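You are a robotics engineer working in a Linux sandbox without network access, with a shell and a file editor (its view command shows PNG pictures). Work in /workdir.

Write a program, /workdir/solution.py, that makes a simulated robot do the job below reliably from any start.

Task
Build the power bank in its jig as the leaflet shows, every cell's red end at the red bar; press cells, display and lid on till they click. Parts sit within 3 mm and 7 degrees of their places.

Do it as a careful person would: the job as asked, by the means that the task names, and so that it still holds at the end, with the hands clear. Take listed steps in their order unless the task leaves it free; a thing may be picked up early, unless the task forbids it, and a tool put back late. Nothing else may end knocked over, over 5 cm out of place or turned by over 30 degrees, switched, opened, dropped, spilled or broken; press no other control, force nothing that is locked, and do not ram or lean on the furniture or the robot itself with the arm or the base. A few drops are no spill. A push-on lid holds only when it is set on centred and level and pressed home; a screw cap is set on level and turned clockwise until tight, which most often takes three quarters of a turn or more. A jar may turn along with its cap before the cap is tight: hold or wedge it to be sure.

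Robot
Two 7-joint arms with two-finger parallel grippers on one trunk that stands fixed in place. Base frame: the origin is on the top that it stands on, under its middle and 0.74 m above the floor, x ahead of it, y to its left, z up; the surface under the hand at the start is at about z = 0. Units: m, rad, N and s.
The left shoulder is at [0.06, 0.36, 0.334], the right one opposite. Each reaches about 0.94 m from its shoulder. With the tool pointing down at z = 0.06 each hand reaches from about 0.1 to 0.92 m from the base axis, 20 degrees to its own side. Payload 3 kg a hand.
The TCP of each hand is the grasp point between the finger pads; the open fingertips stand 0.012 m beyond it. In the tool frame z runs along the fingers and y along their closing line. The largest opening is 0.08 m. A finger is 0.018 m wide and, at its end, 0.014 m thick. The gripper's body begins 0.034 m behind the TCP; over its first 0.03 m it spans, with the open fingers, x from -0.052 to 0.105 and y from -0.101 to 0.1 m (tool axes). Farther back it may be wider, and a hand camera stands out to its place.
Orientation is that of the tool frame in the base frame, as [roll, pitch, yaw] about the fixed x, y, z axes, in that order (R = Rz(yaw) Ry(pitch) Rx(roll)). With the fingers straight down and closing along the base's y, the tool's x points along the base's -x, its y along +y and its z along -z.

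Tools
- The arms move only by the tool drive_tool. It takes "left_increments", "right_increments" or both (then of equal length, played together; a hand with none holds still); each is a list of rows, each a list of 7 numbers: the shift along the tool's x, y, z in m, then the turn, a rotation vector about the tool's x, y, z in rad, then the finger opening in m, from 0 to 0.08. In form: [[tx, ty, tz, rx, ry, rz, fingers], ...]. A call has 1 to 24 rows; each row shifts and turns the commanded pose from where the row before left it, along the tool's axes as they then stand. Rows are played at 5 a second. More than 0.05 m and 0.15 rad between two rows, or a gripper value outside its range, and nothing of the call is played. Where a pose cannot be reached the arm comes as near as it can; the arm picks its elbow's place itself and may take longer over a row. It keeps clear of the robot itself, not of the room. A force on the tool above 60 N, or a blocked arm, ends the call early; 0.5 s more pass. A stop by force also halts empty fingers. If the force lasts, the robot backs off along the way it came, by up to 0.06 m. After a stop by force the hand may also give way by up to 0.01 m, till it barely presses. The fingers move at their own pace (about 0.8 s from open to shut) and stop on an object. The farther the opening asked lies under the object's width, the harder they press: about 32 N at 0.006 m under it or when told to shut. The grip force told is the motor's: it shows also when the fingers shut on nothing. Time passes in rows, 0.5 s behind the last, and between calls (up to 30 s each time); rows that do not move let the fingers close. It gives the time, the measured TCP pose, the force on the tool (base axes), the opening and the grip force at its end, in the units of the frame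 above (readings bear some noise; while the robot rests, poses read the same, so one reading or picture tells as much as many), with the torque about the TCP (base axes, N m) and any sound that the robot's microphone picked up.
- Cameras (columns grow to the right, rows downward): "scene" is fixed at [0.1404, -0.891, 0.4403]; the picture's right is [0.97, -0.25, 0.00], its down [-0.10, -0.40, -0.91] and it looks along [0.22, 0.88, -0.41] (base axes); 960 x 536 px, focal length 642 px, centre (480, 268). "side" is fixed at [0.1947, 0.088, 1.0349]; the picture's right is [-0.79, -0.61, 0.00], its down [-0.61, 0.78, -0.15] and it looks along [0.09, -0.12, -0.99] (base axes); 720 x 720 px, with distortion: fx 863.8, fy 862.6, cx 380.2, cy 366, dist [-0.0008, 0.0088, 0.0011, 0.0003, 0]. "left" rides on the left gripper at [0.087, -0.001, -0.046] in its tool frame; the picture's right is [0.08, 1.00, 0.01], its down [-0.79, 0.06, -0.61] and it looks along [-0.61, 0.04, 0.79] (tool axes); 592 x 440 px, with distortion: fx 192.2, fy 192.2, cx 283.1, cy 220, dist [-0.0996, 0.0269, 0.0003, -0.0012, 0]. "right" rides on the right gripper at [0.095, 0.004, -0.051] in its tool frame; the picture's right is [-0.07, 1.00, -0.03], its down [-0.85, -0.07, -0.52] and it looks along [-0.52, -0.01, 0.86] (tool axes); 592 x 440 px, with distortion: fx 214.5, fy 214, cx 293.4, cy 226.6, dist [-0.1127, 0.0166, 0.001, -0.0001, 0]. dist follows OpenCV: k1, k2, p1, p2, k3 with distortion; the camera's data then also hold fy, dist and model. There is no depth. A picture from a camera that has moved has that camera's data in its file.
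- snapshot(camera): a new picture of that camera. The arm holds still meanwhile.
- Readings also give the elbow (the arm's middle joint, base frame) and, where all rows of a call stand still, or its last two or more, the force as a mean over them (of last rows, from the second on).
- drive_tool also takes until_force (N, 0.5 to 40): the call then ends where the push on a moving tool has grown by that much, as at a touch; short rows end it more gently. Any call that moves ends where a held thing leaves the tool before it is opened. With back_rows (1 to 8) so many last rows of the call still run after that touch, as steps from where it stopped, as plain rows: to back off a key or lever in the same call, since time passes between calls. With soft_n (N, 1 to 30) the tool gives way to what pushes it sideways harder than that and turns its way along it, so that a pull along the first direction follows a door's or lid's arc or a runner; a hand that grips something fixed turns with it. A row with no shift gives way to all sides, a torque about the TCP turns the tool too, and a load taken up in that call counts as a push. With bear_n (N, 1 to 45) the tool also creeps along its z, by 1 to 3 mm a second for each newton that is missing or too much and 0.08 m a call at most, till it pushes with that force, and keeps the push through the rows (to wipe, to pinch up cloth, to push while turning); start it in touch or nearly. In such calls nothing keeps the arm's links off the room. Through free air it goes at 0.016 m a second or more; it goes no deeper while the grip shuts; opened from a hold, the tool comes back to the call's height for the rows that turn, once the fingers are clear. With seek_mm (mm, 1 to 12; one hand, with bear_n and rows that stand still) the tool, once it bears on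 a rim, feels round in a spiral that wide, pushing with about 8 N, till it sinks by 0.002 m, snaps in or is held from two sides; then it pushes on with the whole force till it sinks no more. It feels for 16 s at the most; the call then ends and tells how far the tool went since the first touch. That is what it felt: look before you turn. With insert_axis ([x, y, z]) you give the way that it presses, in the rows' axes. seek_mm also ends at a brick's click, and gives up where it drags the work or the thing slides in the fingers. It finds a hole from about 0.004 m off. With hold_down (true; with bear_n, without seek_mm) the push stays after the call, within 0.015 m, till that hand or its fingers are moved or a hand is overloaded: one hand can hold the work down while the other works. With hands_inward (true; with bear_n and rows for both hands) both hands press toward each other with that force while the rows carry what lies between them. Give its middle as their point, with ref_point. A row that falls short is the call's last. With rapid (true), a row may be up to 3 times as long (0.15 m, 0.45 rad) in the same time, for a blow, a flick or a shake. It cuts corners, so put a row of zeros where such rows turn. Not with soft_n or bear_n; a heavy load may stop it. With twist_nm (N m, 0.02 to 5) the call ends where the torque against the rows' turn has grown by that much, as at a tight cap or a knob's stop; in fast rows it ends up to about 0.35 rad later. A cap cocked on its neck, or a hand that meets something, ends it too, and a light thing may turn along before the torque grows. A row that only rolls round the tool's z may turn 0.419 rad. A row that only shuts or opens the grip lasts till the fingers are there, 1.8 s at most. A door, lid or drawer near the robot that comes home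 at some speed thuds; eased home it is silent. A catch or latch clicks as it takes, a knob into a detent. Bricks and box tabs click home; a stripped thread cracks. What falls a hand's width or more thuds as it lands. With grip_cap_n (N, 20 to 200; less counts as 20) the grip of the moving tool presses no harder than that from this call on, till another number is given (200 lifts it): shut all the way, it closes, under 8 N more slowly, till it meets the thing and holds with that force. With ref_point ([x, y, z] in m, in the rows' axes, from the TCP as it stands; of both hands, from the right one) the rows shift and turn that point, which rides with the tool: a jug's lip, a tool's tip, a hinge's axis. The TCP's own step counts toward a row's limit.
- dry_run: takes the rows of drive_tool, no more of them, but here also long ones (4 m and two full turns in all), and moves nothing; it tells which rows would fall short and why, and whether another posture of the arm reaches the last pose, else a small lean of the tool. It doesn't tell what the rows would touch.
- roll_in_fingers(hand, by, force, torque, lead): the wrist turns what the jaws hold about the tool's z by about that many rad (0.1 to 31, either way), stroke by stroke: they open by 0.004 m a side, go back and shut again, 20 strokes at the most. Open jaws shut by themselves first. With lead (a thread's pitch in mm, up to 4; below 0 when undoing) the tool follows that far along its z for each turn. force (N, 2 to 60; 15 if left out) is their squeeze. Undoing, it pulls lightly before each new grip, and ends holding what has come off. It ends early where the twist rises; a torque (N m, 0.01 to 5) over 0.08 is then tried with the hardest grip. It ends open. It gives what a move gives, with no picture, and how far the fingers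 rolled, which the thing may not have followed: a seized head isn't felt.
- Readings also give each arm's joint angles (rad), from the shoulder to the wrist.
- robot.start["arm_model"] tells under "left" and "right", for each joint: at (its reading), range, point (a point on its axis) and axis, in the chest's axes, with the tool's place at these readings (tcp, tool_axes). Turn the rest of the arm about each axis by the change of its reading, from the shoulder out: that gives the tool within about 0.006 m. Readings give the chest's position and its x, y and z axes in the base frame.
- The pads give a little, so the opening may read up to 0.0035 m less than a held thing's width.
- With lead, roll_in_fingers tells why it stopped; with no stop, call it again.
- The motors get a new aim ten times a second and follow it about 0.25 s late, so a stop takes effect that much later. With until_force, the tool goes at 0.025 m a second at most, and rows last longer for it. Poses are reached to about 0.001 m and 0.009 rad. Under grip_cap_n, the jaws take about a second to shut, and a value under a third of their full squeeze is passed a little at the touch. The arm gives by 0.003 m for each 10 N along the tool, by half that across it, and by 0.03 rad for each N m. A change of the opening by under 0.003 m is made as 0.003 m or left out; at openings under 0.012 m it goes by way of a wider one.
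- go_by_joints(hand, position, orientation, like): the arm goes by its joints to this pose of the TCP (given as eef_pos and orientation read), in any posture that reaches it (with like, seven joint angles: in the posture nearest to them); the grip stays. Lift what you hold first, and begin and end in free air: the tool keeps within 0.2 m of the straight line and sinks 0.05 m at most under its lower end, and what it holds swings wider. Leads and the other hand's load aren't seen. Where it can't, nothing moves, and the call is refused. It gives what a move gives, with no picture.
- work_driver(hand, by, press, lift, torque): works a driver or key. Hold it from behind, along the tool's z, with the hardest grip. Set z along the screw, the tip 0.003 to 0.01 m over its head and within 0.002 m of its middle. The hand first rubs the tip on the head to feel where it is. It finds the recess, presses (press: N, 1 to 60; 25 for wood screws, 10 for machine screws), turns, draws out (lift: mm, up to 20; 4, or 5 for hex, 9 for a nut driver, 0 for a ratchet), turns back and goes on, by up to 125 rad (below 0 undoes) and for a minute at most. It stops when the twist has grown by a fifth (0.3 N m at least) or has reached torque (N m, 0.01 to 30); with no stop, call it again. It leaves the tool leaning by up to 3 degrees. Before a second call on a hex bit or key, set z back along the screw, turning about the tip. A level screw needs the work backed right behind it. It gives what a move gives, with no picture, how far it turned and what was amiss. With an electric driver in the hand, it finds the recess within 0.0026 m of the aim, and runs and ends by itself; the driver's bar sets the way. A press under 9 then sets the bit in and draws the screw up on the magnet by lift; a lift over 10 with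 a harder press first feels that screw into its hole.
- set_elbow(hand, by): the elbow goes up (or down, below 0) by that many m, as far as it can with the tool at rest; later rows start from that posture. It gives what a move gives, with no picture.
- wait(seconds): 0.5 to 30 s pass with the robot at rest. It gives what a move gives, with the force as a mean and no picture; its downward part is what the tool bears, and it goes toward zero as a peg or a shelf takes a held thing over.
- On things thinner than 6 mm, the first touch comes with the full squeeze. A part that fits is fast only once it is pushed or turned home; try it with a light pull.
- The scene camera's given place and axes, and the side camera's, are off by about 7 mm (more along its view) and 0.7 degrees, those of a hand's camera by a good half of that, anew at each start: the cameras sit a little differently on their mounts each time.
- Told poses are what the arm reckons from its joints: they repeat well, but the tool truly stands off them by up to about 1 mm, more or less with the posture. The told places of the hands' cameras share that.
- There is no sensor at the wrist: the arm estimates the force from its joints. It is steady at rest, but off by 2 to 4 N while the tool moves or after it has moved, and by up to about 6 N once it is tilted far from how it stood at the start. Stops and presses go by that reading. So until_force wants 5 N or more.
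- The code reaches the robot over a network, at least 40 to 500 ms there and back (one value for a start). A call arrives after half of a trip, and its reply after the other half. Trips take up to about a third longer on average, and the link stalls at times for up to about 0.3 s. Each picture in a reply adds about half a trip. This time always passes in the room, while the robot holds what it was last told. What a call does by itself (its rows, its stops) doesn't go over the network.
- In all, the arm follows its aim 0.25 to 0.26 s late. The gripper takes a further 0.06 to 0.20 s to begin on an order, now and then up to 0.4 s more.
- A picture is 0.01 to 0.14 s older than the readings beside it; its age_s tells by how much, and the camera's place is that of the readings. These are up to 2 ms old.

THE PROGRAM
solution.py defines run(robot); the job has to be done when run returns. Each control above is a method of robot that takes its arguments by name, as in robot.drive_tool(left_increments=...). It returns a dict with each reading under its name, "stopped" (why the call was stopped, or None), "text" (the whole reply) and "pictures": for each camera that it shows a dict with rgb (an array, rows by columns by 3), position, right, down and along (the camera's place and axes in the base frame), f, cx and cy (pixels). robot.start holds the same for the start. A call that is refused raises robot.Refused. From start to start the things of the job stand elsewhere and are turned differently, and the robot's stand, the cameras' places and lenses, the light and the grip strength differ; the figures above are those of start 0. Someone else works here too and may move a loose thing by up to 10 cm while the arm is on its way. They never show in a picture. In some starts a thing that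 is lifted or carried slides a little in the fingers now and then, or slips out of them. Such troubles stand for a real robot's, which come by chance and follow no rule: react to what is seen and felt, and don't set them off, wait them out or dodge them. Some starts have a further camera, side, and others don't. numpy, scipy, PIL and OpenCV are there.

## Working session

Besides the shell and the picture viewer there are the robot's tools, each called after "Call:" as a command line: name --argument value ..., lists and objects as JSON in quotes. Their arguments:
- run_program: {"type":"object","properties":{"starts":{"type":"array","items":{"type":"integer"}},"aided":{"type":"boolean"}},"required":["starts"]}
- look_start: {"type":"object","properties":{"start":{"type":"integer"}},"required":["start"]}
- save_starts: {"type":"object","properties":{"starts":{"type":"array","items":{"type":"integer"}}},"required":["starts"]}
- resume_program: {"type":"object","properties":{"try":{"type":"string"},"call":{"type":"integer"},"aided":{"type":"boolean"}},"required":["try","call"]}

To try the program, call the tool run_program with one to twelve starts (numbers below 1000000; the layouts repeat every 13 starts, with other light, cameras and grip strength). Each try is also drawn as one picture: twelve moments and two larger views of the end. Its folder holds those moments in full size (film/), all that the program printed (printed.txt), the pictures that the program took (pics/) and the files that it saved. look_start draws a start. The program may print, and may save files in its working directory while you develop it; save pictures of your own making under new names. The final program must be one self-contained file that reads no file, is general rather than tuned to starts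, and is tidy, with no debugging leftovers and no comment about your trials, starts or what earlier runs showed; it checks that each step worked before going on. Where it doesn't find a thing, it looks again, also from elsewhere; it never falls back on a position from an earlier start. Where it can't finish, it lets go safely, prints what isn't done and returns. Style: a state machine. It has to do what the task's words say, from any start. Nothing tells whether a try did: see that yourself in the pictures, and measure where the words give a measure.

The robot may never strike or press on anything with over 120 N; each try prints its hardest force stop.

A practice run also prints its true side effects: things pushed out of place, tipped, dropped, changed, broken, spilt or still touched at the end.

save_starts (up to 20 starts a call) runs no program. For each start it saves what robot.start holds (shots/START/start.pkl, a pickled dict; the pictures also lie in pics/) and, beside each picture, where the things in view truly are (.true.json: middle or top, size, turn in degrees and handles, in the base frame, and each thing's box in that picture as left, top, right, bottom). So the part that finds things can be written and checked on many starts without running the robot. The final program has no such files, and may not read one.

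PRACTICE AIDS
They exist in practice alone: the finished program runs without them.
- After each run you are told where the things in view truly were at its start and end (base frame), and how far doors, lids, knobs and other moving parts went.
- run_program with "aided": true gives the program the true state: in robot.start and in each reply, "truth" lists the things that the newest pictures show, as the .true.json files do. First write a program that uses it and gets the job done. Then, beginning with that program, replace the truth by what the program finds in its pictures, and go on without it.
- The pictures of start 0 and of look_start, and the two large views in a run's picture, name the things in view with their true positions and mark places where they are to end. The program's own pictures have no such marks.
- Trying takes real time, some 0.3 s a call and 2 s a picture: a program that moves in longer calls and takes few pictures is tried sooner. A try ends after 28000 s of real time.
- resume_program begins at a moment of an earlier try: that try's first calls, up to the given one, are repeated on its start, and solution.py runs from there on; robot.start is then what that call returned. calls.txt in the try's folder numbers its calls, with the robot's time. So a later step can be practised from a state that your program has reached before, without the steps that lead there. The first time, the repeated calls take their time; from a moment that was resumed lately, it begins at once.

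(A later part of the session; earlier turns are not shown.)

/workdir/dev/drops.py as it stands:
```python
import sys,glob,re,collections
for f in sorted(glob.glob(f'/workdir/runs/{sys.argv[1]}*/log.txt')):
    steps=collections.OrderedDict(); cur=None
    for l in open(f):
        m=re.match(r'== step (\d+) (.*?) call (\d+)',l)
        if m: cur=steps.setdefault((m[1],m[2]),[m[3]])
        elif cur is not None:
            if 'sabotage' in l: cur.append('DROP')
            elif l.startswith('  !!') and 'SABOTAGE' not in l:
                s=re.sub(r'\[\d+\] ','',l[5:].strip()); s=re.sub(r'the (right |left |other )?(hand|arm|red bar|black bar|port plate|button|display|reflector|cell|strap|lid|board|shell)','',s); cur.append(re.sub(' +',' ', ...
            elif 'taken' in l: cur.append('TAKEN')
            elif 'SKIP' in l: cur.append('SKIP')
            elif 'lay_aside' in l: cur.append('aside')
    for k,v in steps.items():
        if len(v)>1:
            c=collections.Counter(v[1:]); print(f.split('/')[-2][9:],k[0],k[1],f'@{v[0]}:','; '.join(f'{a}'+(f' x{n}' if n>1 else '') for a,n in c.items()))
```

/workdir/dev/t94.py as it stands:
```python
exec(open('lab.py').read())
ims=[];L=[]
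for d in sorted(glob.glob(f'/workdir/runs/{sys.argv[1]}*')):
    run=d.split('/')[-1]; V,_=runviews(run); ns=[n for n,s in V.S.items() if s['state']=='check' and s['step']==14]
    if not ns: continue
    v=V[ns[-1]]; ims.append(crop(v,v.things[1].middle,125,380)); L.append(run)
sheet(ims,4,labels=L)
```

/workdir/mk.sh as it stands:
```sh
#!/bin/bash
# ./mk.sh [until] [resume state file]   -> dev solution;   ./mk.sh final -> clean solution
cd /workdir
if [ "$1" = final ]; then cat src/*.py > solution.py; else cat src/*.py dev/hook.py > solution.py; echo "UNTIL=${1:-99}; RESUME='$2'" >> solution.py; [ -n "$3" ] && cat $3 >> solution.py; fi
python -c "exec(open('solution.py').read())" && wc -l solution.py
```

Call:
run_program --starts '[144]'

```text
start 144: the program ran to its end; ended at 978 s after 864 calls; force stops 0; side effects: none; picture: runs/036_start144/film.png
truly, at the start (base frame, m): power bank shell middle [0.413, -0.166, 0.006], turned -88.0 degrees; red contact bar middle [0.466, 0.049, 0.007], turned -86.0 degrees; black contact bar middle [0.425, 0.046, 0.007], turned -86.0 degrees; power bank board middle [0.381, -0.331, 0.011], turned -86.0 degrees; port plate middle [0.248, -0.352, 0.009], turned 4.0 degrees; cell strap middle [0.31, -0.382, 0.007], turned -86.0 degrees; lamp reflector middle [0.078, -0.225, 0.0], turned 49.0 degrees; power button middle [0.229, -0.523, 0.002], turned -3.0 degrees; round cell middle [0.255, 0.192, 0.004], turned 142.0 degrees; round cell middle [0.352, 0.042, 0.008], turned -86.0 degrees; round cell middle [0.481, -0.023, 0.008], turned -13.0 degrees; round cell middle [0.144, -0.067, 0.004], turned 138.0 degrees; round cell middle [0.249, 0.036, 0.008], turned -86.0 degrees; round cell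 middle [0.236, -0.043, 0.008], turned 105.0 degrees; charge display middle [0.228, -0.224, 0.0], turned -178.0 degrees; power bank lid middle [0.491, -0.47, 0.015], turned -6.0 degrees
truly, at the end (base frame, m): power bank shell middle [0.297, -0.172, 0.015], turned -86.0 degrees; red contact bar middle [0.331, -0.145, 0.014], turned -87.0 degrees; black contact bar middle [0.26, -0.149, 0.014], turned -86.0 degrees; power bank board middle [0.302, -0.241, 0.017], turned -89.0 degrees; port plate middle [0.303, -0.266, 0.016], turned -87.0 degrees; cell strap middle [0.296, -0.147, 0.025], turned 94.0 degrees; lamp reflector middle [0.319, -0.251, 0.019], turned 51.0 degrees; power button middle [0.285, -0.23, 0.024], turned 73.0 degrees; round cell middle [0.299, -0.204, 0.014], turned -87.0 degrees; round cell middle [0.292, -0.089, 0.014], turned -87.0 degrees; round cell middle [0.296, -0.158, 0.014], turned -87.0 degrees; round cell middle [0.294, -0.135, 0.014], turned -86.0 degrees; round cell middle [0.293, -0.112, 0.014], turned -86.0 degrees; round cell middle [0.297, -0.181, 0.014], turned -87.0 degrees; charge display middle [0.31, -0.229, 0.019], turned 91.0 degrees; power bank lid middle [0.297, -0.172, 0.03], turned -87.0 degrees
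```

```bash
cd /workdir; ls runs | tail -5; grep -h "sides\|other way" runs/036*/log.txt; wc -l src/*.py solution.py
```

```text
035_start146
035_start147
035_start148
035_start157
036_start144
    sides approach shell [0.98 0.   0.58 0.  ]
    sides approach red bar [ 0.94  0.96  0.91 -0.96]
    sides approach black bar [ 0.94  0.89  0.96 -0.89]
    sides approach port plate [ 0.9   0.13  0.9  -0.13]
    sides approach lid [0.49 0.   0.83 0.  ]
  !! approach [808] the lid is the other way round
    sides approach lid [0.82 0.   0.55 0.  ]
    sides check lid [0.74 0.   0.42 0.  ]
    74 src/a_head.py
   396 src/b_shapes.py
   439 src/c_vision.py
   307 src/d_find.py
   189 src/e_arm.py
   393 src/f_bench.py
   649 src/g_job.py
  2585 solution.py
  5032 total
```

```bash
cd /workdir; ./mk.sh; df -h /workdir | tail -1; free -m; cat runs/036*/printed.txt | tail -5; du -sh runs
```

```text
2585 solution.py
/dev/vda        252G  5.8G   76G   8% /
               total        used        free      shared  buff/cache   available
Mem:            3983         339        3458          13         418        3644
Swap:              0           0           0
3.8G	runs
```

Call:
run_program --starts '[134,135,136,137,138,139,146,147]'

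```text
start 134: the program ran to its end; ended at 999 s after 735 calls; force stops 0; side effects: none; picture: runs/037_start134/film.png
truly, at the start (base frame, m): power bank shell middle [0.461, -0.002, 0.002], turned -88.0 degrees; red contact bar middle [0.491, 0.217, 0.003], turned -91.0 degrees; black contact bar middle [0.449, 0.218, 0.003], turned -91.0 degrees; power bank board middle [0.375, -0.154, 0.007], turned -91.0 degrees; port plate middle [0.238, -0.165, 0.005], turned -1.0 degrees; cell strap middle [0.298, -0.2, 0.003], turned -91.0 degrees; lamp reflector middle [0.218, -0.211, 0.0], turned -79.0 degrees; power button middle [0.23, 0.073, -0.003], turned 102.0 degrees; round cell middle [0.427, 0.36, 0.0], turned -126.0 degrees; round cell middle [0.375, 0.22, 0.004], turned -91.0 degrees; round cell middle [0.374, 0.165, 0.004], turned -91.0 degrees; round cell middle [0.277, 0.347, -0.001], turned -131.0 degrees; round cell middle [0.27, 0.221, 0.004], turned -91.0 degrees; round cell middle [0.269, 0.167, 0.004], turned -91.0 degrees; charge display middle [0.144, -0.16, -0.005], turned 96.0 degrees; power bank lid middle [0.386, -0.334, 0.008], turned 14.0 degrees
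truly, at the end (base frame, m): power bank shell middle [0.303, 0.01, 0.01], turned -91.0 degrees; red contact bar middle [0.339, 0.035, 0.009], turned -91.0 degrees; black contact bar middle [0.267, 0.035, 0.009], turned -91.0 degrees; power bank board middle [0.301, -0.061, 0.013], turned -91.0 degrees; port plate middle [0.301, -0.085, 0.011], turned -91.0 degrees; cell strap middle [0.304, 0.036, 0.021], turned -91.0 degrees; lamp reflector middle [0.318, -0.072, 0.015], turned -171.0 degrees; power button middle [0.284, -0.049, 0.02], turned -149.0 degrees; round cell middle [0.304, 0.071, 0.01], turned -91.0 degrees; round cell middle [0.303, 0.047, 0.01], turned -91.0 degrees; round cell middle [0.304, 0.094, 0.01], turned -91.0 degrees; round cell middle [0.302, -0.023, 0.01], turned -91.0 degrees; round cell middle [0.302, 0.0, 0.01], turned -91.0 degrees; round cell middle [0.303, 0.024, 0.01], turned -91.0 degrees; charge display middle [0.309, -0.049, 0.015], turned 90.0 degrees; power bank lid middle [0.303, 0.01, 0.026], turned -91.0 degrees

start 135: the program ran to its end; ended at 1021 s after 813 calls; force stops 0; side effects: none; picture: runs/037_start135/film.png
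truly, at the start (base frame, m): power bank shell middle [0.447, 0.035, 0.003], turned -90.0 degrees; red contact bar middle [0.463, 0.232, 0.004], turned -89.0 degrees; black contact bar middle [0.425, 0.232, 0.004], turned -89.0 degrees; power bank board middle [0.369, -0.146, 0.008], turned -89.0 degrees; port plate middle [0.245, -0.16, 0.006], turned 1.0 degrees; cell strap middle [0.301, -0.19, 0.004], turned -89.0 degrees; lamp reflector middle [0.147, -0.118, -0.003], turned 91.0 degrees; power button middle [0.213, -0.077, -0.001], turned 84.0 degrees; round cell middle [0.318, 0.368, 0.001], turned 147.0 degrees; round cell middle [0.358, 0.231, 0.005], turned -89.0 degrees; round cell middle [0.338, 0.141, 0.003], turned -115.0 degrees; round cell middle [0.175, 0.256, 0.001], turned -119.0 degrees; round cell middle [0.066, 0.14, 0.001], turned -91.0 degrees; round cell middle [0.164, 0.041, 0.001], turned 68.0 degrees; charge display middle [0.368, -0.072, -0.003], turned -166.0 degrees; power bank lid middle [0.395, -0.324, 0.008], turned 145.0 degrees
truly, at the end (base frame, m): power bank shell middle [0.293, 0.02, 0.011], turned -89.0 degrees; red contact bar middle [0.325, 0.043, 0.01], turned -89.0 degrees; black contact bar middle [0.26, 0.042, 0.01], turned -89.0 degrees; power bank board middle [0.294, -0.044, 0.013], turned -91.0 degrees; port plate middle [0.294, -0.066, 0.012], turned -89.0 degrees; cell strap middle [0.293, 0.043, 0.02], turned -89.0 degrees; lamp reflector middle [0.31, -0.054, 0.015], turned -159.0 degrees; power button middle [0.279, -0.033, 0.019], turned 159.0 degrees; round cell middle [0.293, 0.011, 0.01], turned -89.0 degrees; round cell middle [0.292, 0.075, 0.01], turned -89.0 degrees; round cell middle [0.292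, 0.096, 0.01], turned -89.0 degrees; round cell middle [0.294, -0.01, 0.011], turned -88.0 degrees; round cell middle [0.293, 0.033, 0.01], turned -89.0 degrees; round cell middle [0.293, 0.054, 0.01], turned -89.0 degrees; charge display middle [0.302, -0.034, 0.015], turned -92.0 degrees; power bank lid middle [0.293, 0.02, 0.025], turned -89.0 degrees

start 136: the program ran to its end; ended at 1008 s after 771 calls; force stops 0; side effects: none; picture: runs/037_start136/film.png
truly, at the start (base frame, m): power bank shell middle [0.446, -0.065, 0.002], turned -98.0 degrees; red contact bar middle [0.462, 0.194, 0.003], turned -102.0 degrees; black contact bar middle [0.421, 0.203, 0.003], turned -102.0 degrees; power bank board middle [0.354, -0.207, 0.007], turned -97.0 degrees; port plate middle [0.217, -0.204, 0.005], turned -7.0 degrees; cell strap middle [0.273, -0.245, 0.003], turned -97.0 degrees; lamp reflector middle [0.31, -0.155, 0.004], turned 81.0 degrees; power button middle [0.158, -0.399, -0.003], turned -121.0 degrees; round cell middle [0.313, 0.281, 0.004], turned 170.0 degrees; round cell middle [0.349, 0.218, 0.004], turned -102.0 degrees; round cell middle [0.393, 0.047, 0.0], turned -28.0 degrees; round cell middle [0.286, 0.324, 0.003], turned 20.0 degrees; round cell middle [0.172, 0.245, 0.002], turned 84.0 degrees; round cell middle [0.191, 0.12, 0.0], turned 125.0 degrees; charge display middle [0.13, -0.055, -0.005], turned 85.0 degrees; power bank lid middle [0.375, -0.397, 0.011], turned 71.0 degrees
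truly, at the end (base frame, m): power bank shell middle [0.299, -0.037, 0.011], turned -97.0 degrees; red contact bar middle [0.338, -0.016, 0.01], turned -97.0 degrees; black contact bar middle [0.267, -0.008, 0.01], turned -97.0 degrees; power bank board middle [0.291, -0.106, 0.013], turned -97.0 degrees; port plate middle [0.288, -0.131, 0.011], turned -97.0 degrees; cell strap middle [0.303, -0.011, 0.021], turned -97.0 degrees; lamp reflector middle [0.307, -0.119, 0.015], turned 74.0 degrees; power button middle [0.276, -0.092, 0.02], turned 25.0 degrees; round cell middle [0.301, -0.023, 0.01], turned 83.0 degrees; round cell middle [0.307, 0.023, 0.01], turned -97.0 degrees; round cell middle [0.31, 0.046, 0.01], turned -97.0 degrees; round cell middle [0.296, -0.069, 0.01], turned -97.0 degrees; round cell middle [0.298, -0.046, 0.01], turned -97.0 degrees; round cell middle [0.304, 0.0, 0.01], turned 83.0 degrees; charge display middle [0.3, -0.095, 0.015], turned 84.0 degrees; power bank lid middle [0.299, -0.037, 0.026], turned -97.0 degrees

start 137: the program ran to its end; ended at 1057 s after 862 calls; force stops 0; side effects: none; picture: runs/037_start137/film.png
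truly, at the start (base frame, m): power bank shell middle [0.458, -0.008, 0.003], turned -104.0 degrees; red contact bar middle [0.49, 0.196, 0.004], turned -87.0 degrees; black contact bar middle [0.453, 0.194, 0.004], turned -87.0 degrees; power bank board middle [0.357, -0.197, 0.007], turned -84.0 degrees; port plate middle [0.236, -0.223, 0.006], turned 6.0 degrees; cell strap middle [0.294, -0.247, 0.004], turned -84.0 degrees; lamp reflector middle [0.249, -0.028, -0.003], turned 29.0 degrees; power button middle [0.203, -0.103, -0.001], turned 59.0 degrees; round cell middle [0.299, 0.299, 0.001], turned 114.0 degrees; round cell middle [0.386, 0.191, 0.005], turned -87.0 degrees; round cell middle [0.353, 0.11, 0.004], turned -54.0 degrees; round cell middle [0.178, 0.232, 0.001], turned 135.0 degrees; round cell middle [0.291, 0.187, 0.005], turned -87.0 degrees; round cell middle [0.195, 0.055, 0.001], turned -66.0 degrees; charge display middle [0.212, -0.371, -0.003], turned 118.0 degrees; power bank lid middle [0.439, -0.231, 0.016], turned -84.0 degrees
truly, at the end (base frame, m): power bank shell middle [0.328, -0.022, 0.011], turned -87.0 degrees; red contact bar middle [0.359, 0.001, 0.01], turned -87.0 degrees; black contact bar middle [0.294, -0.001, 0.01], turned -87.0 degrees; power bank board middle [0.331, -0.086, 0.013], turned -87.0 degrees; port plate middle [0.332, -0.108, 0.011], turned -88.0 degrees; cell strap middle [0.327, 0.001, 0.02], turned -87.0 degrees; lamp reflector middle [0.347, -0.095, 0.015], turned 72.0 degrees; power button middle [0.316, -0.076, 0.019], turned 151.0 degrees; round cell middle [0.328, -0.031, 0.01], turned -88.0 degrees; round cell middle [0.324, 0.053, 0.01], turned -87.0 degrees; round cell middle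 [0.326, 0.011, 0.01], turned -88.0 degrees; round cell middle [0.329, -0.052, 0.01], turned -87.0 degrees; round cell middle [0.325, 0.032, 0.01], turned -87.0 degrees; round cell middle [0.327, -0.01, 0.01], turned -87.0 degrees; charge display middle [0.338, -0.075, 0.015], turned -87.0 degrees; power bank lid middle [0.328, -0.022, 0.025], turned -88.0 degrees

start 138: the program ran to its end; ended at 1150 s after 890 calls; force stops 0; side effects: none; picture: runs/037_start138/film.png
truly, at the start (base frame, m): power bank shell middle [0.457, -0.075, 0.008], turned -90.0 degrees; red contact bar middle [0.525, 0.123, 0.009], turned -95.0 degrees; black contact bar middle [0.483, 0.127, 0.009], turned -95.0 degrees; power bank board middle [0.383, -0.238, 0.013], turned -95.0 degrees; port plate middle [0.245, -0.24, 0.011], turned -5.0 degrees; cell strap middle [0.303, -0.279, 0.009], turned -95.0 degrees; lamp reflector middle [0.434, -0.415, 0.001], turned -93.0 degrees; power button middle [0.548, -0.295, 0.003], turned -126.0 degrees; round cell middle [0.459, 0.268, 0.005], turned -131.0 degrees; round cell middle [0.409, 0.134, 0.01], turned -95.0 degrees; round cell middle [0.404, 0.079, 0.01], turned -95.0 degrees; round cell middle [0.337, 0.289, 0.005], turned -75.0 degrees; round cell middle [0.123, 0.15, 0.005], turned 18.0 degrees; round cell middle [0.163, 0.068, 0.005], turned -162.0 degrees; power bank lid middle [0.26, -0.411, 0.014], turned -57.0 degrees; leaflet middle [0.643, 0.011, 0.129], turned -94.0 degrees
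truly, at the end (base frame, m): power bank shell middle [0.322, -0.07, 0.016], turned -95.0 degrees; red contact bar middle [0.36, -0.049, 0.015], turned -95.0 degrees; black contact bar middle [0.289, -0.042, 0.015], turned -95.0 degrees; power bank board middle [0.316, -0.141, 0.019], turned -96.0 degrees; port plate middle [0.314, -0.165, 0.017], turned -95.0 degrees; cell strap middle [0.326, -0.044, 0.027], turned -95.0 degrees; lamp reflector middle [0.332, -0.154, 0.021], turned -127.0 degrees; power button middle [0.3, -0.127, 0.026], turned -62.0 degrees; round cell middle [0.326, -0.033, 0.016], turned 85.0 degrees; round cell middle [0.328, -0.009, 0.016], turned -95.0 degrees; round cell middle [0.33, 0.014, 0.016], turned -95.0 degrees; round cell middle [0.322, -0.08, 0.016], turned -95.0 degrees; round cell middle [0.319, -0.103, 0.016], turned -95.0 degrees; round cell middle [0.324, -0.056, 0.016], turned 85.0 degrees; power bank lid middle [0.323, -0.07, 0.033], turned -95.0 degrees; phone battery middle [0.361, 0.505, 0.01], turned -95.0 degrees

start 139: the program ran to its end; ended at 1519 s after 1121 calls; force stops 0; side effects: none; picture: runs/037_start139/film.png
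truly, at the start (base frame, m): power bank shell middle [0.156, 0.014, 0.008], turned 102.0 degrees; red contact bar middle [0.447, 0.232, 0.009], turned -86.0 degrees; black contact bar middle [0.408, 0.229, 0.009], turned -86.0 degrees; power bank board middle [0.374, -0.151, 0.013], turned -86.0 degrees; port plate middle [0.249, -0.173, 0.011], turned 4.0 degrees; cell strap middle [0.308, -0.2, 0.009], turned -86.0 degrees; lamp reflector middle [0.4, -0.338, 0.002], turned -111.0 degrees; power button middle [0.392, 0.076, 0.004], turned 106.0 degrees; round cell middle [0.389, 0.372, 0.006], turned -42.0 degrees; round cell middle [0.34, 0.224, 0.01], turned -86.0 degrees; round cell middle [0.333, 0.152, 0.01], turned 96.0 degrees; round cell middle [0.278, 0.373, 0.006], turned -43.0 degrees; round cell middle [0.143, 0.2, 0.006], turned -167.0 degrees; round cell middle [0.247, 0.166, 0.01], turned -86.0 degrees; charge display middle [0.181, -0.285, 0.002], turned 130.0 degrees; power bank lid middle [0.459, -0.281, 0.017], turned 10.0 degrees
truly, at the end (base frame, m): power bank shell middle [0.288, 0.008, 0.016], turned -86.0 degrees; red contact bar middle [0.32, 0.034, 0.015], turned -86.0 degrees; black contact bar middle [0.254, 0.029, 0.015], turned -86.0 degrees; power bank board middle [0.294, -0.056, 0.019], turned -86.0 degrees; port plate middle [0.296, -0.079, 0.017], turned -86.0 degrees; cell strap middle [0.287, 0.033, 0.026], turned -86.0 degrees; lamp reflector middle [0.311, -0.064, 0.02], turned -67.0 degrees; power button middle [0.278, -0.046, 0.025], turned 17.0 degrees; round cell middle [0.282, 0.086, 0.016], turned -86.0 degrees; round cell middle [0.289, 0.0, 0.016], turned -86.0 degrees; round cell middle [0.291, -0.022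, 0.016], turned 93.0 degrees; round cell middle [0.286, 0.043, 0.016], turned -86.0 degrees; round cell middle [0.287, 0.021, 0.016], turned -87.0 degrees; round cell middle [0.284, 0.065, 0.016], turned -86.0 degrees; charge display middle [0.301, -0.044, 0.02], turned 95.0 degrees; power bank lid middle [0.288, 0.008, 0.031], turned -86.0 degrees

start 146: the program ran to its end; ended at 1170 s after 730 calls; force stops 0; side effects: none; picture: runs/037_start146/film.png
truly, at the start (base frame, m): power bank shell middle [0.495, -0.021, 0.005], turned -89.0 degrees; red contact bar middle [0.504, 0.192, 0.006], turned -88.0 degrees; black contact bar middle [0.465, 0.19, 0.006], turned -88.0 degrees; power bank board middle [0.416, -0.187, 0.009], turned -88.0 degrees; port plate middle [0.287, -0.205, 0.008], turned 2.0 degrees; cell strap middle [0.346, -0.235, 0.006], turned -88.0 degrees; lamp reflector middle [0.204, -0.22, -0.001], turned 176.0 degrees; power button middle [0.346, -0.39, 0.0], turned -94.0 degrees; round cell middle [0.393, 0.239, 0.007], turned -88.0 degrees; round cell middle [0.395, 0.188, 0.007], turned -88.0 degrees; round cell middle [0.531, 0.124, 0.006], turned 161.0 degrees; round cell middle [0.2, 0.267, 0.003], turned 152.0 degrees; round cell middle [0.134, 0.081, 0.003], turned 13.0 degrees; round cell middle [0.324, 0.11, 0.007], turned 90.0 degrees; charge display middle [0.409, -0.145, 0.0], turned -86.0 degrees; power bank lid middle [0.499, -0.229, 0.019], turned -88.0 degrees
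truly, at the end (base frame, m): power bank shell middle [0.336, -0.025, 0.013], turned -88.0 degrees; red contact bar middle [0.369, 0.0, 0.012], turned -88.0 degrees; black contact bar middle [0.301, -0.002, 0.012], turned -88.0 degrees; power bank board middle [0.338, -0.091, 0.015], turned -88.0 degrees; port plate middle [0.34, -0.115, 0.014], turned -88.0 degrees; cell strap middle [0.336, 0.0, 0.023], turned -87.0 degrees; lamp reflector middle [0.355, -0.101, 0.017], turned 87.0 degrees; power button middle [0.322, -0.081, 0.022], turned 21.0 degrees; round cell middle [0.334, 0.033, 0.012], turned -88.0 degrees; round cell middle [0.333, 0.055, 0.012], turned -88.0 degrees; round cell middle [0.336, -0.033, 0.012], turned -89.0 degrees; round cell middle [0.337, -0.055, 0.013], turned -88.0 degrees; round cell middle [0.335, 0.011, 0.012], turned -88.0 degrees; round cell middle [0.336, -0.011, 0.012], turned -87.0 degrees; charge display middle [0.346, -0.08, 0.017], turned -87.0 degrees; power bank lid middle [0.336, -0.025, 0.028], turned -88.0 degrees

start 147: the program ran to its end; ended at 942 s after 756 calls; force stops 0; side effects: none; picture: runs/037_start147/film.png
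truly, at the start (base frame, m): power bank shell middle [0.461, -0.002, 0.002], turned -88.0 degrees; red contact bar middle [0.491, 0.217, 0.003], turned -91.0 degrees; black contact bar middle [0.449, 0.218, 0.003], turned -91.0 degrees; power bank board middle [0.375, -0.154, 0.007], turned -91.0 degrees; port plate middle [0.238, -0.165, 0.005], turned -1.0 degrees; cell strap middle [0.298, -0.2, 0.003], turned -91.0 degrees; lamp reflector middle [0.218, -0.211, 0.0], turned -79.0 degrees; power button middle [0.23, 0.073, -0.003], turned 102.0 degrees; round cell middle [0.427, 0.36, 0.0], turned -126.0 degrees; round cell middle [0.375, 0.22, 0.004], turned -91.0 degrees; round cell middle [0.374, 0.165, 0.004], turned -91.0 degrees; round cell middle [0.277, 0.347, -0.001], turned -131.0 degrees; round cell middle [0.27, 0.221, 0.004], turned -91.0 degrees; round cell middle [0.269, 0.167, 0.004], turned -91.0 degrees; charge display middle [0.144, -0.16, -0.005], turned 96.0 degrees; power bank lid middle [0.386, -0.334, 0.008], turned 14.0 degrees
truly, at the end (base frame, m): power bank shell middle [0.303, 0.01, 0.01], turned -91.0 degrees; red contact bar middle [0.339, 0.034, 0.009], turned -91.0 degrees; black contact bar middle [0.267, 0.035, 0.009], turned -91.0 degrees; power bank board middle [0.301, -0.06, 0.013], turned -92.0 degrees; port plate middle [0.301, -0.085, 0.011], turned -91.0 degrees; cell strap middle [0.304, 0.037, 0.021], turned -91.0 degrees; lamp reflector middle [0.318, -0.072, 0.015], turned -171.0 degrees; power button middle [0.285, -0.048, 0.02], turned -167.0 degrees; round cell middle [0.305, 0.094, 0.01], turned -91.0 degrees; round cell middle [0.304, 0.048, 0.01], turned -91.0 degrees; round cell middle [0.304,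 0.071, 0.01], turned -91.0 degrees; round cell middle [0.302, -0.023, 0.01], turned -92.0 degrees; round cell middle [0.303, 0.001, 0.01], turned -91.0 degrees; round cell middle [0.303, 0.024, 0.01], turned -91.0 degrees; charge display middle [0.31, -0.049, 0.015], turned 89.0 degrees; power bank lid middle [0.303, 0.01, 0.026], turned -91.0 degrees
```

```bash
cd /workdir; for r in runs/037*; do echo $r; cat $r/printed.txt | tail -3; grep -h "sides\|other way" $r/log.txt | sed 's/    sides //' | tr '\n' ';'; echo; done; python dev/drops.py 037
```

```text
runs/037_start134
approach shell [0.95 0.   0.54 0.  ];approach red bar [ 0.91  0.91  0.82 -0.91];approach black bar [ 0.89  0.85  0.93 -0.85];approach port plate [ 0.86  0.44  0.86 -0.44];approach lid [0.73 0.   0.61 0.  ];
runs/037_start135
approach shell [0.99 0.   0.56 0.  ];approach red bar [ 0.96  0.79  0.89 -0.79];approach black bar [ 0.93  0.97  0.95 -0.97];approach port plate [ 0.86  0.3   0.86 -0.3 ];approach lid [0.8 0.  0.6 0. ];
runs/037_start136
approach shell [0.97 0.   0.59 0.  ];approach red bar [ 0.88  0.88  0.82 -0.89];approach black bar [ 0.94  0.76  0.96 -0.76];approach port plate [ 0.87  0.23  0.87 -0.23];approach lid [0.78 0.   0.57 0.  ];
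runs/037_start137
approach shell [0.92 0.   0.52 0.  ];approach red bar [ 0.91  0.96  0.9  -0.96];approach black bar [ 0.95  0.94  0.78 -0.94];approach port plate [ 0.81  0.26  0.81 -0.26];approach lid [0.78 0.   0.52 0.  ];approach lid [0.8  0.   0.54 0.  ];check lid [0.77 0.   0.46 0.  ];
runs/037_start138
approach shell [0.99 0.   0.59 0.  ];approach red bar [ 0.95  0.87  0.81 -0.89];approach black bar [ 0.92  0.73  0.92 -0.73];check black bar [ 0.93  0.76  0.95 -0.76];approach port plate [ 0.8   0.35  0.8  -0.35];approach lid [0.67 0.   0.48 0.  ];approach lid [0.81 0.   0.63 0.  ];
runs/037_start139
approach shell [0.88 0.   0.51 0.  ];approach shell [0.93 0.   0.54 0.  ];check shell [0.98 0.   0.6  0.  ];approach red bar [ 0.92  0.96  0.89 -0.96];approach black bar [ 0.75  0.77  0.56 -0.78];approach port plate [ 0.87  0.42  0.87 -0.42];approach lid [0.83 0.   0.51 0.  ];approach lid [0.79 0.   0.59 0.  ];
runs/037_start146
approach shell [0.9  0.   0.47 0.  ];approach red bar [ 0.86  0.75  0.75 -0.75];approach black bar [ 0.93  0.81  0.95 -0.82];approach port plate [ 0.87  0.35  0.87 -0.35];approach lid [0.9  0.   0.69 0.  ];
runs/037_start147
approach shell [0.98 0.   0.58 0.  ];approach red bar [ 0.95  0.98  0.84 -0.98];approach black bar [ 0.9   0.91  0.96 -0.91];approach port plate [ 0.87  0.35  0.87 -0.35];approach lid [0.89 0.   0.6  0.  ];
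135 14 button @691: approach isn't where it was
136 14 button @661: aside
137 15 lid @769: bring was stopped: stopped in row 
138 2 black bar @223: approach has no clear way
138 12 display @641: aside
139 0 shell @118: insert doesn't go in; recover was stopped: stopped in ro
139 8 cell @498: approach was stopped: out of reach
139 10 cell @665: aside x2; search_widely no cell is in sight
139 12 display @954: aside
```

```bash
cd /workdir; grep -n -B6 -A8 "was stopped" runs/037_start137/log.txt | cut -c1-260; echo ------; grep -n -B10 -A10 "doesn't go in" runs/037_start139/log.txt | cut -c1-260
```

```text
291-    sides approach lid [0.78 0.   0.52 0.  ]
292-    home 2 [-0.54  0.07 -0.13  3.13  0.59 -0.44]
293-  approach right grip 14 at 0 cost 0.1 drop 0.0 [ 439. -231.   31.] [0.   0.   1.68] [-0.   -0.    1.62]
294-    [784] feel [-0.55 -0.03 -0.75] z 29.93 F [-0.2 -3.1  1.9] gap 24.50
295-  grasp gap-width -0.56 hold [ -0.34  -0.   -27.76   0.    -0.21 180.  ]
296-    [789] stopped in row 4 (right hand): the held thing left the tool; the commanded pose is now the measured one
297:  !! bring [789] the right arm was stopped: stopped in row 4 (right hand): the held thing left the tool; the commanded pose is now the measured one
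298-  recover -> next_step
299-== step 15 lid call 793 t 1271 cpu 76 mb 302
300-    stray lid [796] within 190: [ 432.87 -223.25   12.42] tilt 5 share 0.92 TRUE 6s
301-    stray lid [808] within 25: [ 432.84 -223.16   12.84] tilt 5 share 0.80 TRUE 4s
302-  search -> next_step
303-== step 15 lid call 817 t 1305 cpu 86 mb 302
304-    sight [821, 824] [-0.06 -0.02 -0.03 -0.31 -0.01 -0.07] [0.84 0.76] foot 3.95
305-    sight [821, 824, 827] [ 0.01 -0.06 -0.    0.17 -0.   -0.01] [0.81 0.75 0.84] foot 3.84
------
18-  bring hold change [-0.12 -0.   -0.   -0.    0.    0.03]
19-    home 1 [-0.09 -0.06 -0.15  0.06  5.09  0.41]
20-    [174] feel [0.41 0.29 6.89] z 30.51 F [-1.5  1.5  0.1] gap 23.30
21-  bring hold change [-0.06  0.   -0.   -0.    0.    0.1 ]
22-    home 4 [ 0.04 -0.01 -0.13 -5.46  4.65 -0.54]
23-    [183] feel [-0.01 -0.41  7.4 ] z 31.01 F [ 0.7  2.8 -0.1] gap 23.30
24-  bring hold change [ 0.06  0.    0.   -0.   -0.    0.11]
25-    home 1 [ 0.12 -0.21  0.06  5.29  0.48  0.53]
26-    [189] feel [-0.04  0.69  4.  ] z 27.61 F [-1.   1.2  0.3] gap 23.30
27-    [190] feel [-0.04  0.79  3.9 ] z 27.51 F [-2.3  1.8  1.4] gap 23.30
28:  !! insert [191] the shell doesn't go in
29-    [194] unwind from [-1.35 -0.35  2.36  2.72 -0.08  0.15  1.18]
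30-    [209] heard: thud / stopped in row 3 (left hand): the held thing left the tool; the commanded pose is now the measured one
31-  !! recover [209] the left arm was stopped: stopped in row 3 (left hand): the held thing left the tool; the commanded pose is now the measured one
32-  recover -> next_step
33-== step 0 shell call 213 t 383 cpu 35 mb 278
34-    stray shell [216] within 190: [355.23 201.1   29.75] tilt 2 share 0.87 TRUE 7s
35-    stray shell [228] within 25: [355.44 201.05  29.32] tilt 2 share 0.90 TRUE 8s
36-  search -> next_step
37-== step 0 shell call 237 t 426 cpu 50 mb 278
38-    sight [241, 244] [-0.28 -0.01  0.13 -0.    0.09  0.01] [0.89 0.97] foot 17.22
```

```bash
cd /workdir/dev; python t94.py 037
```

```text
(no output)
```

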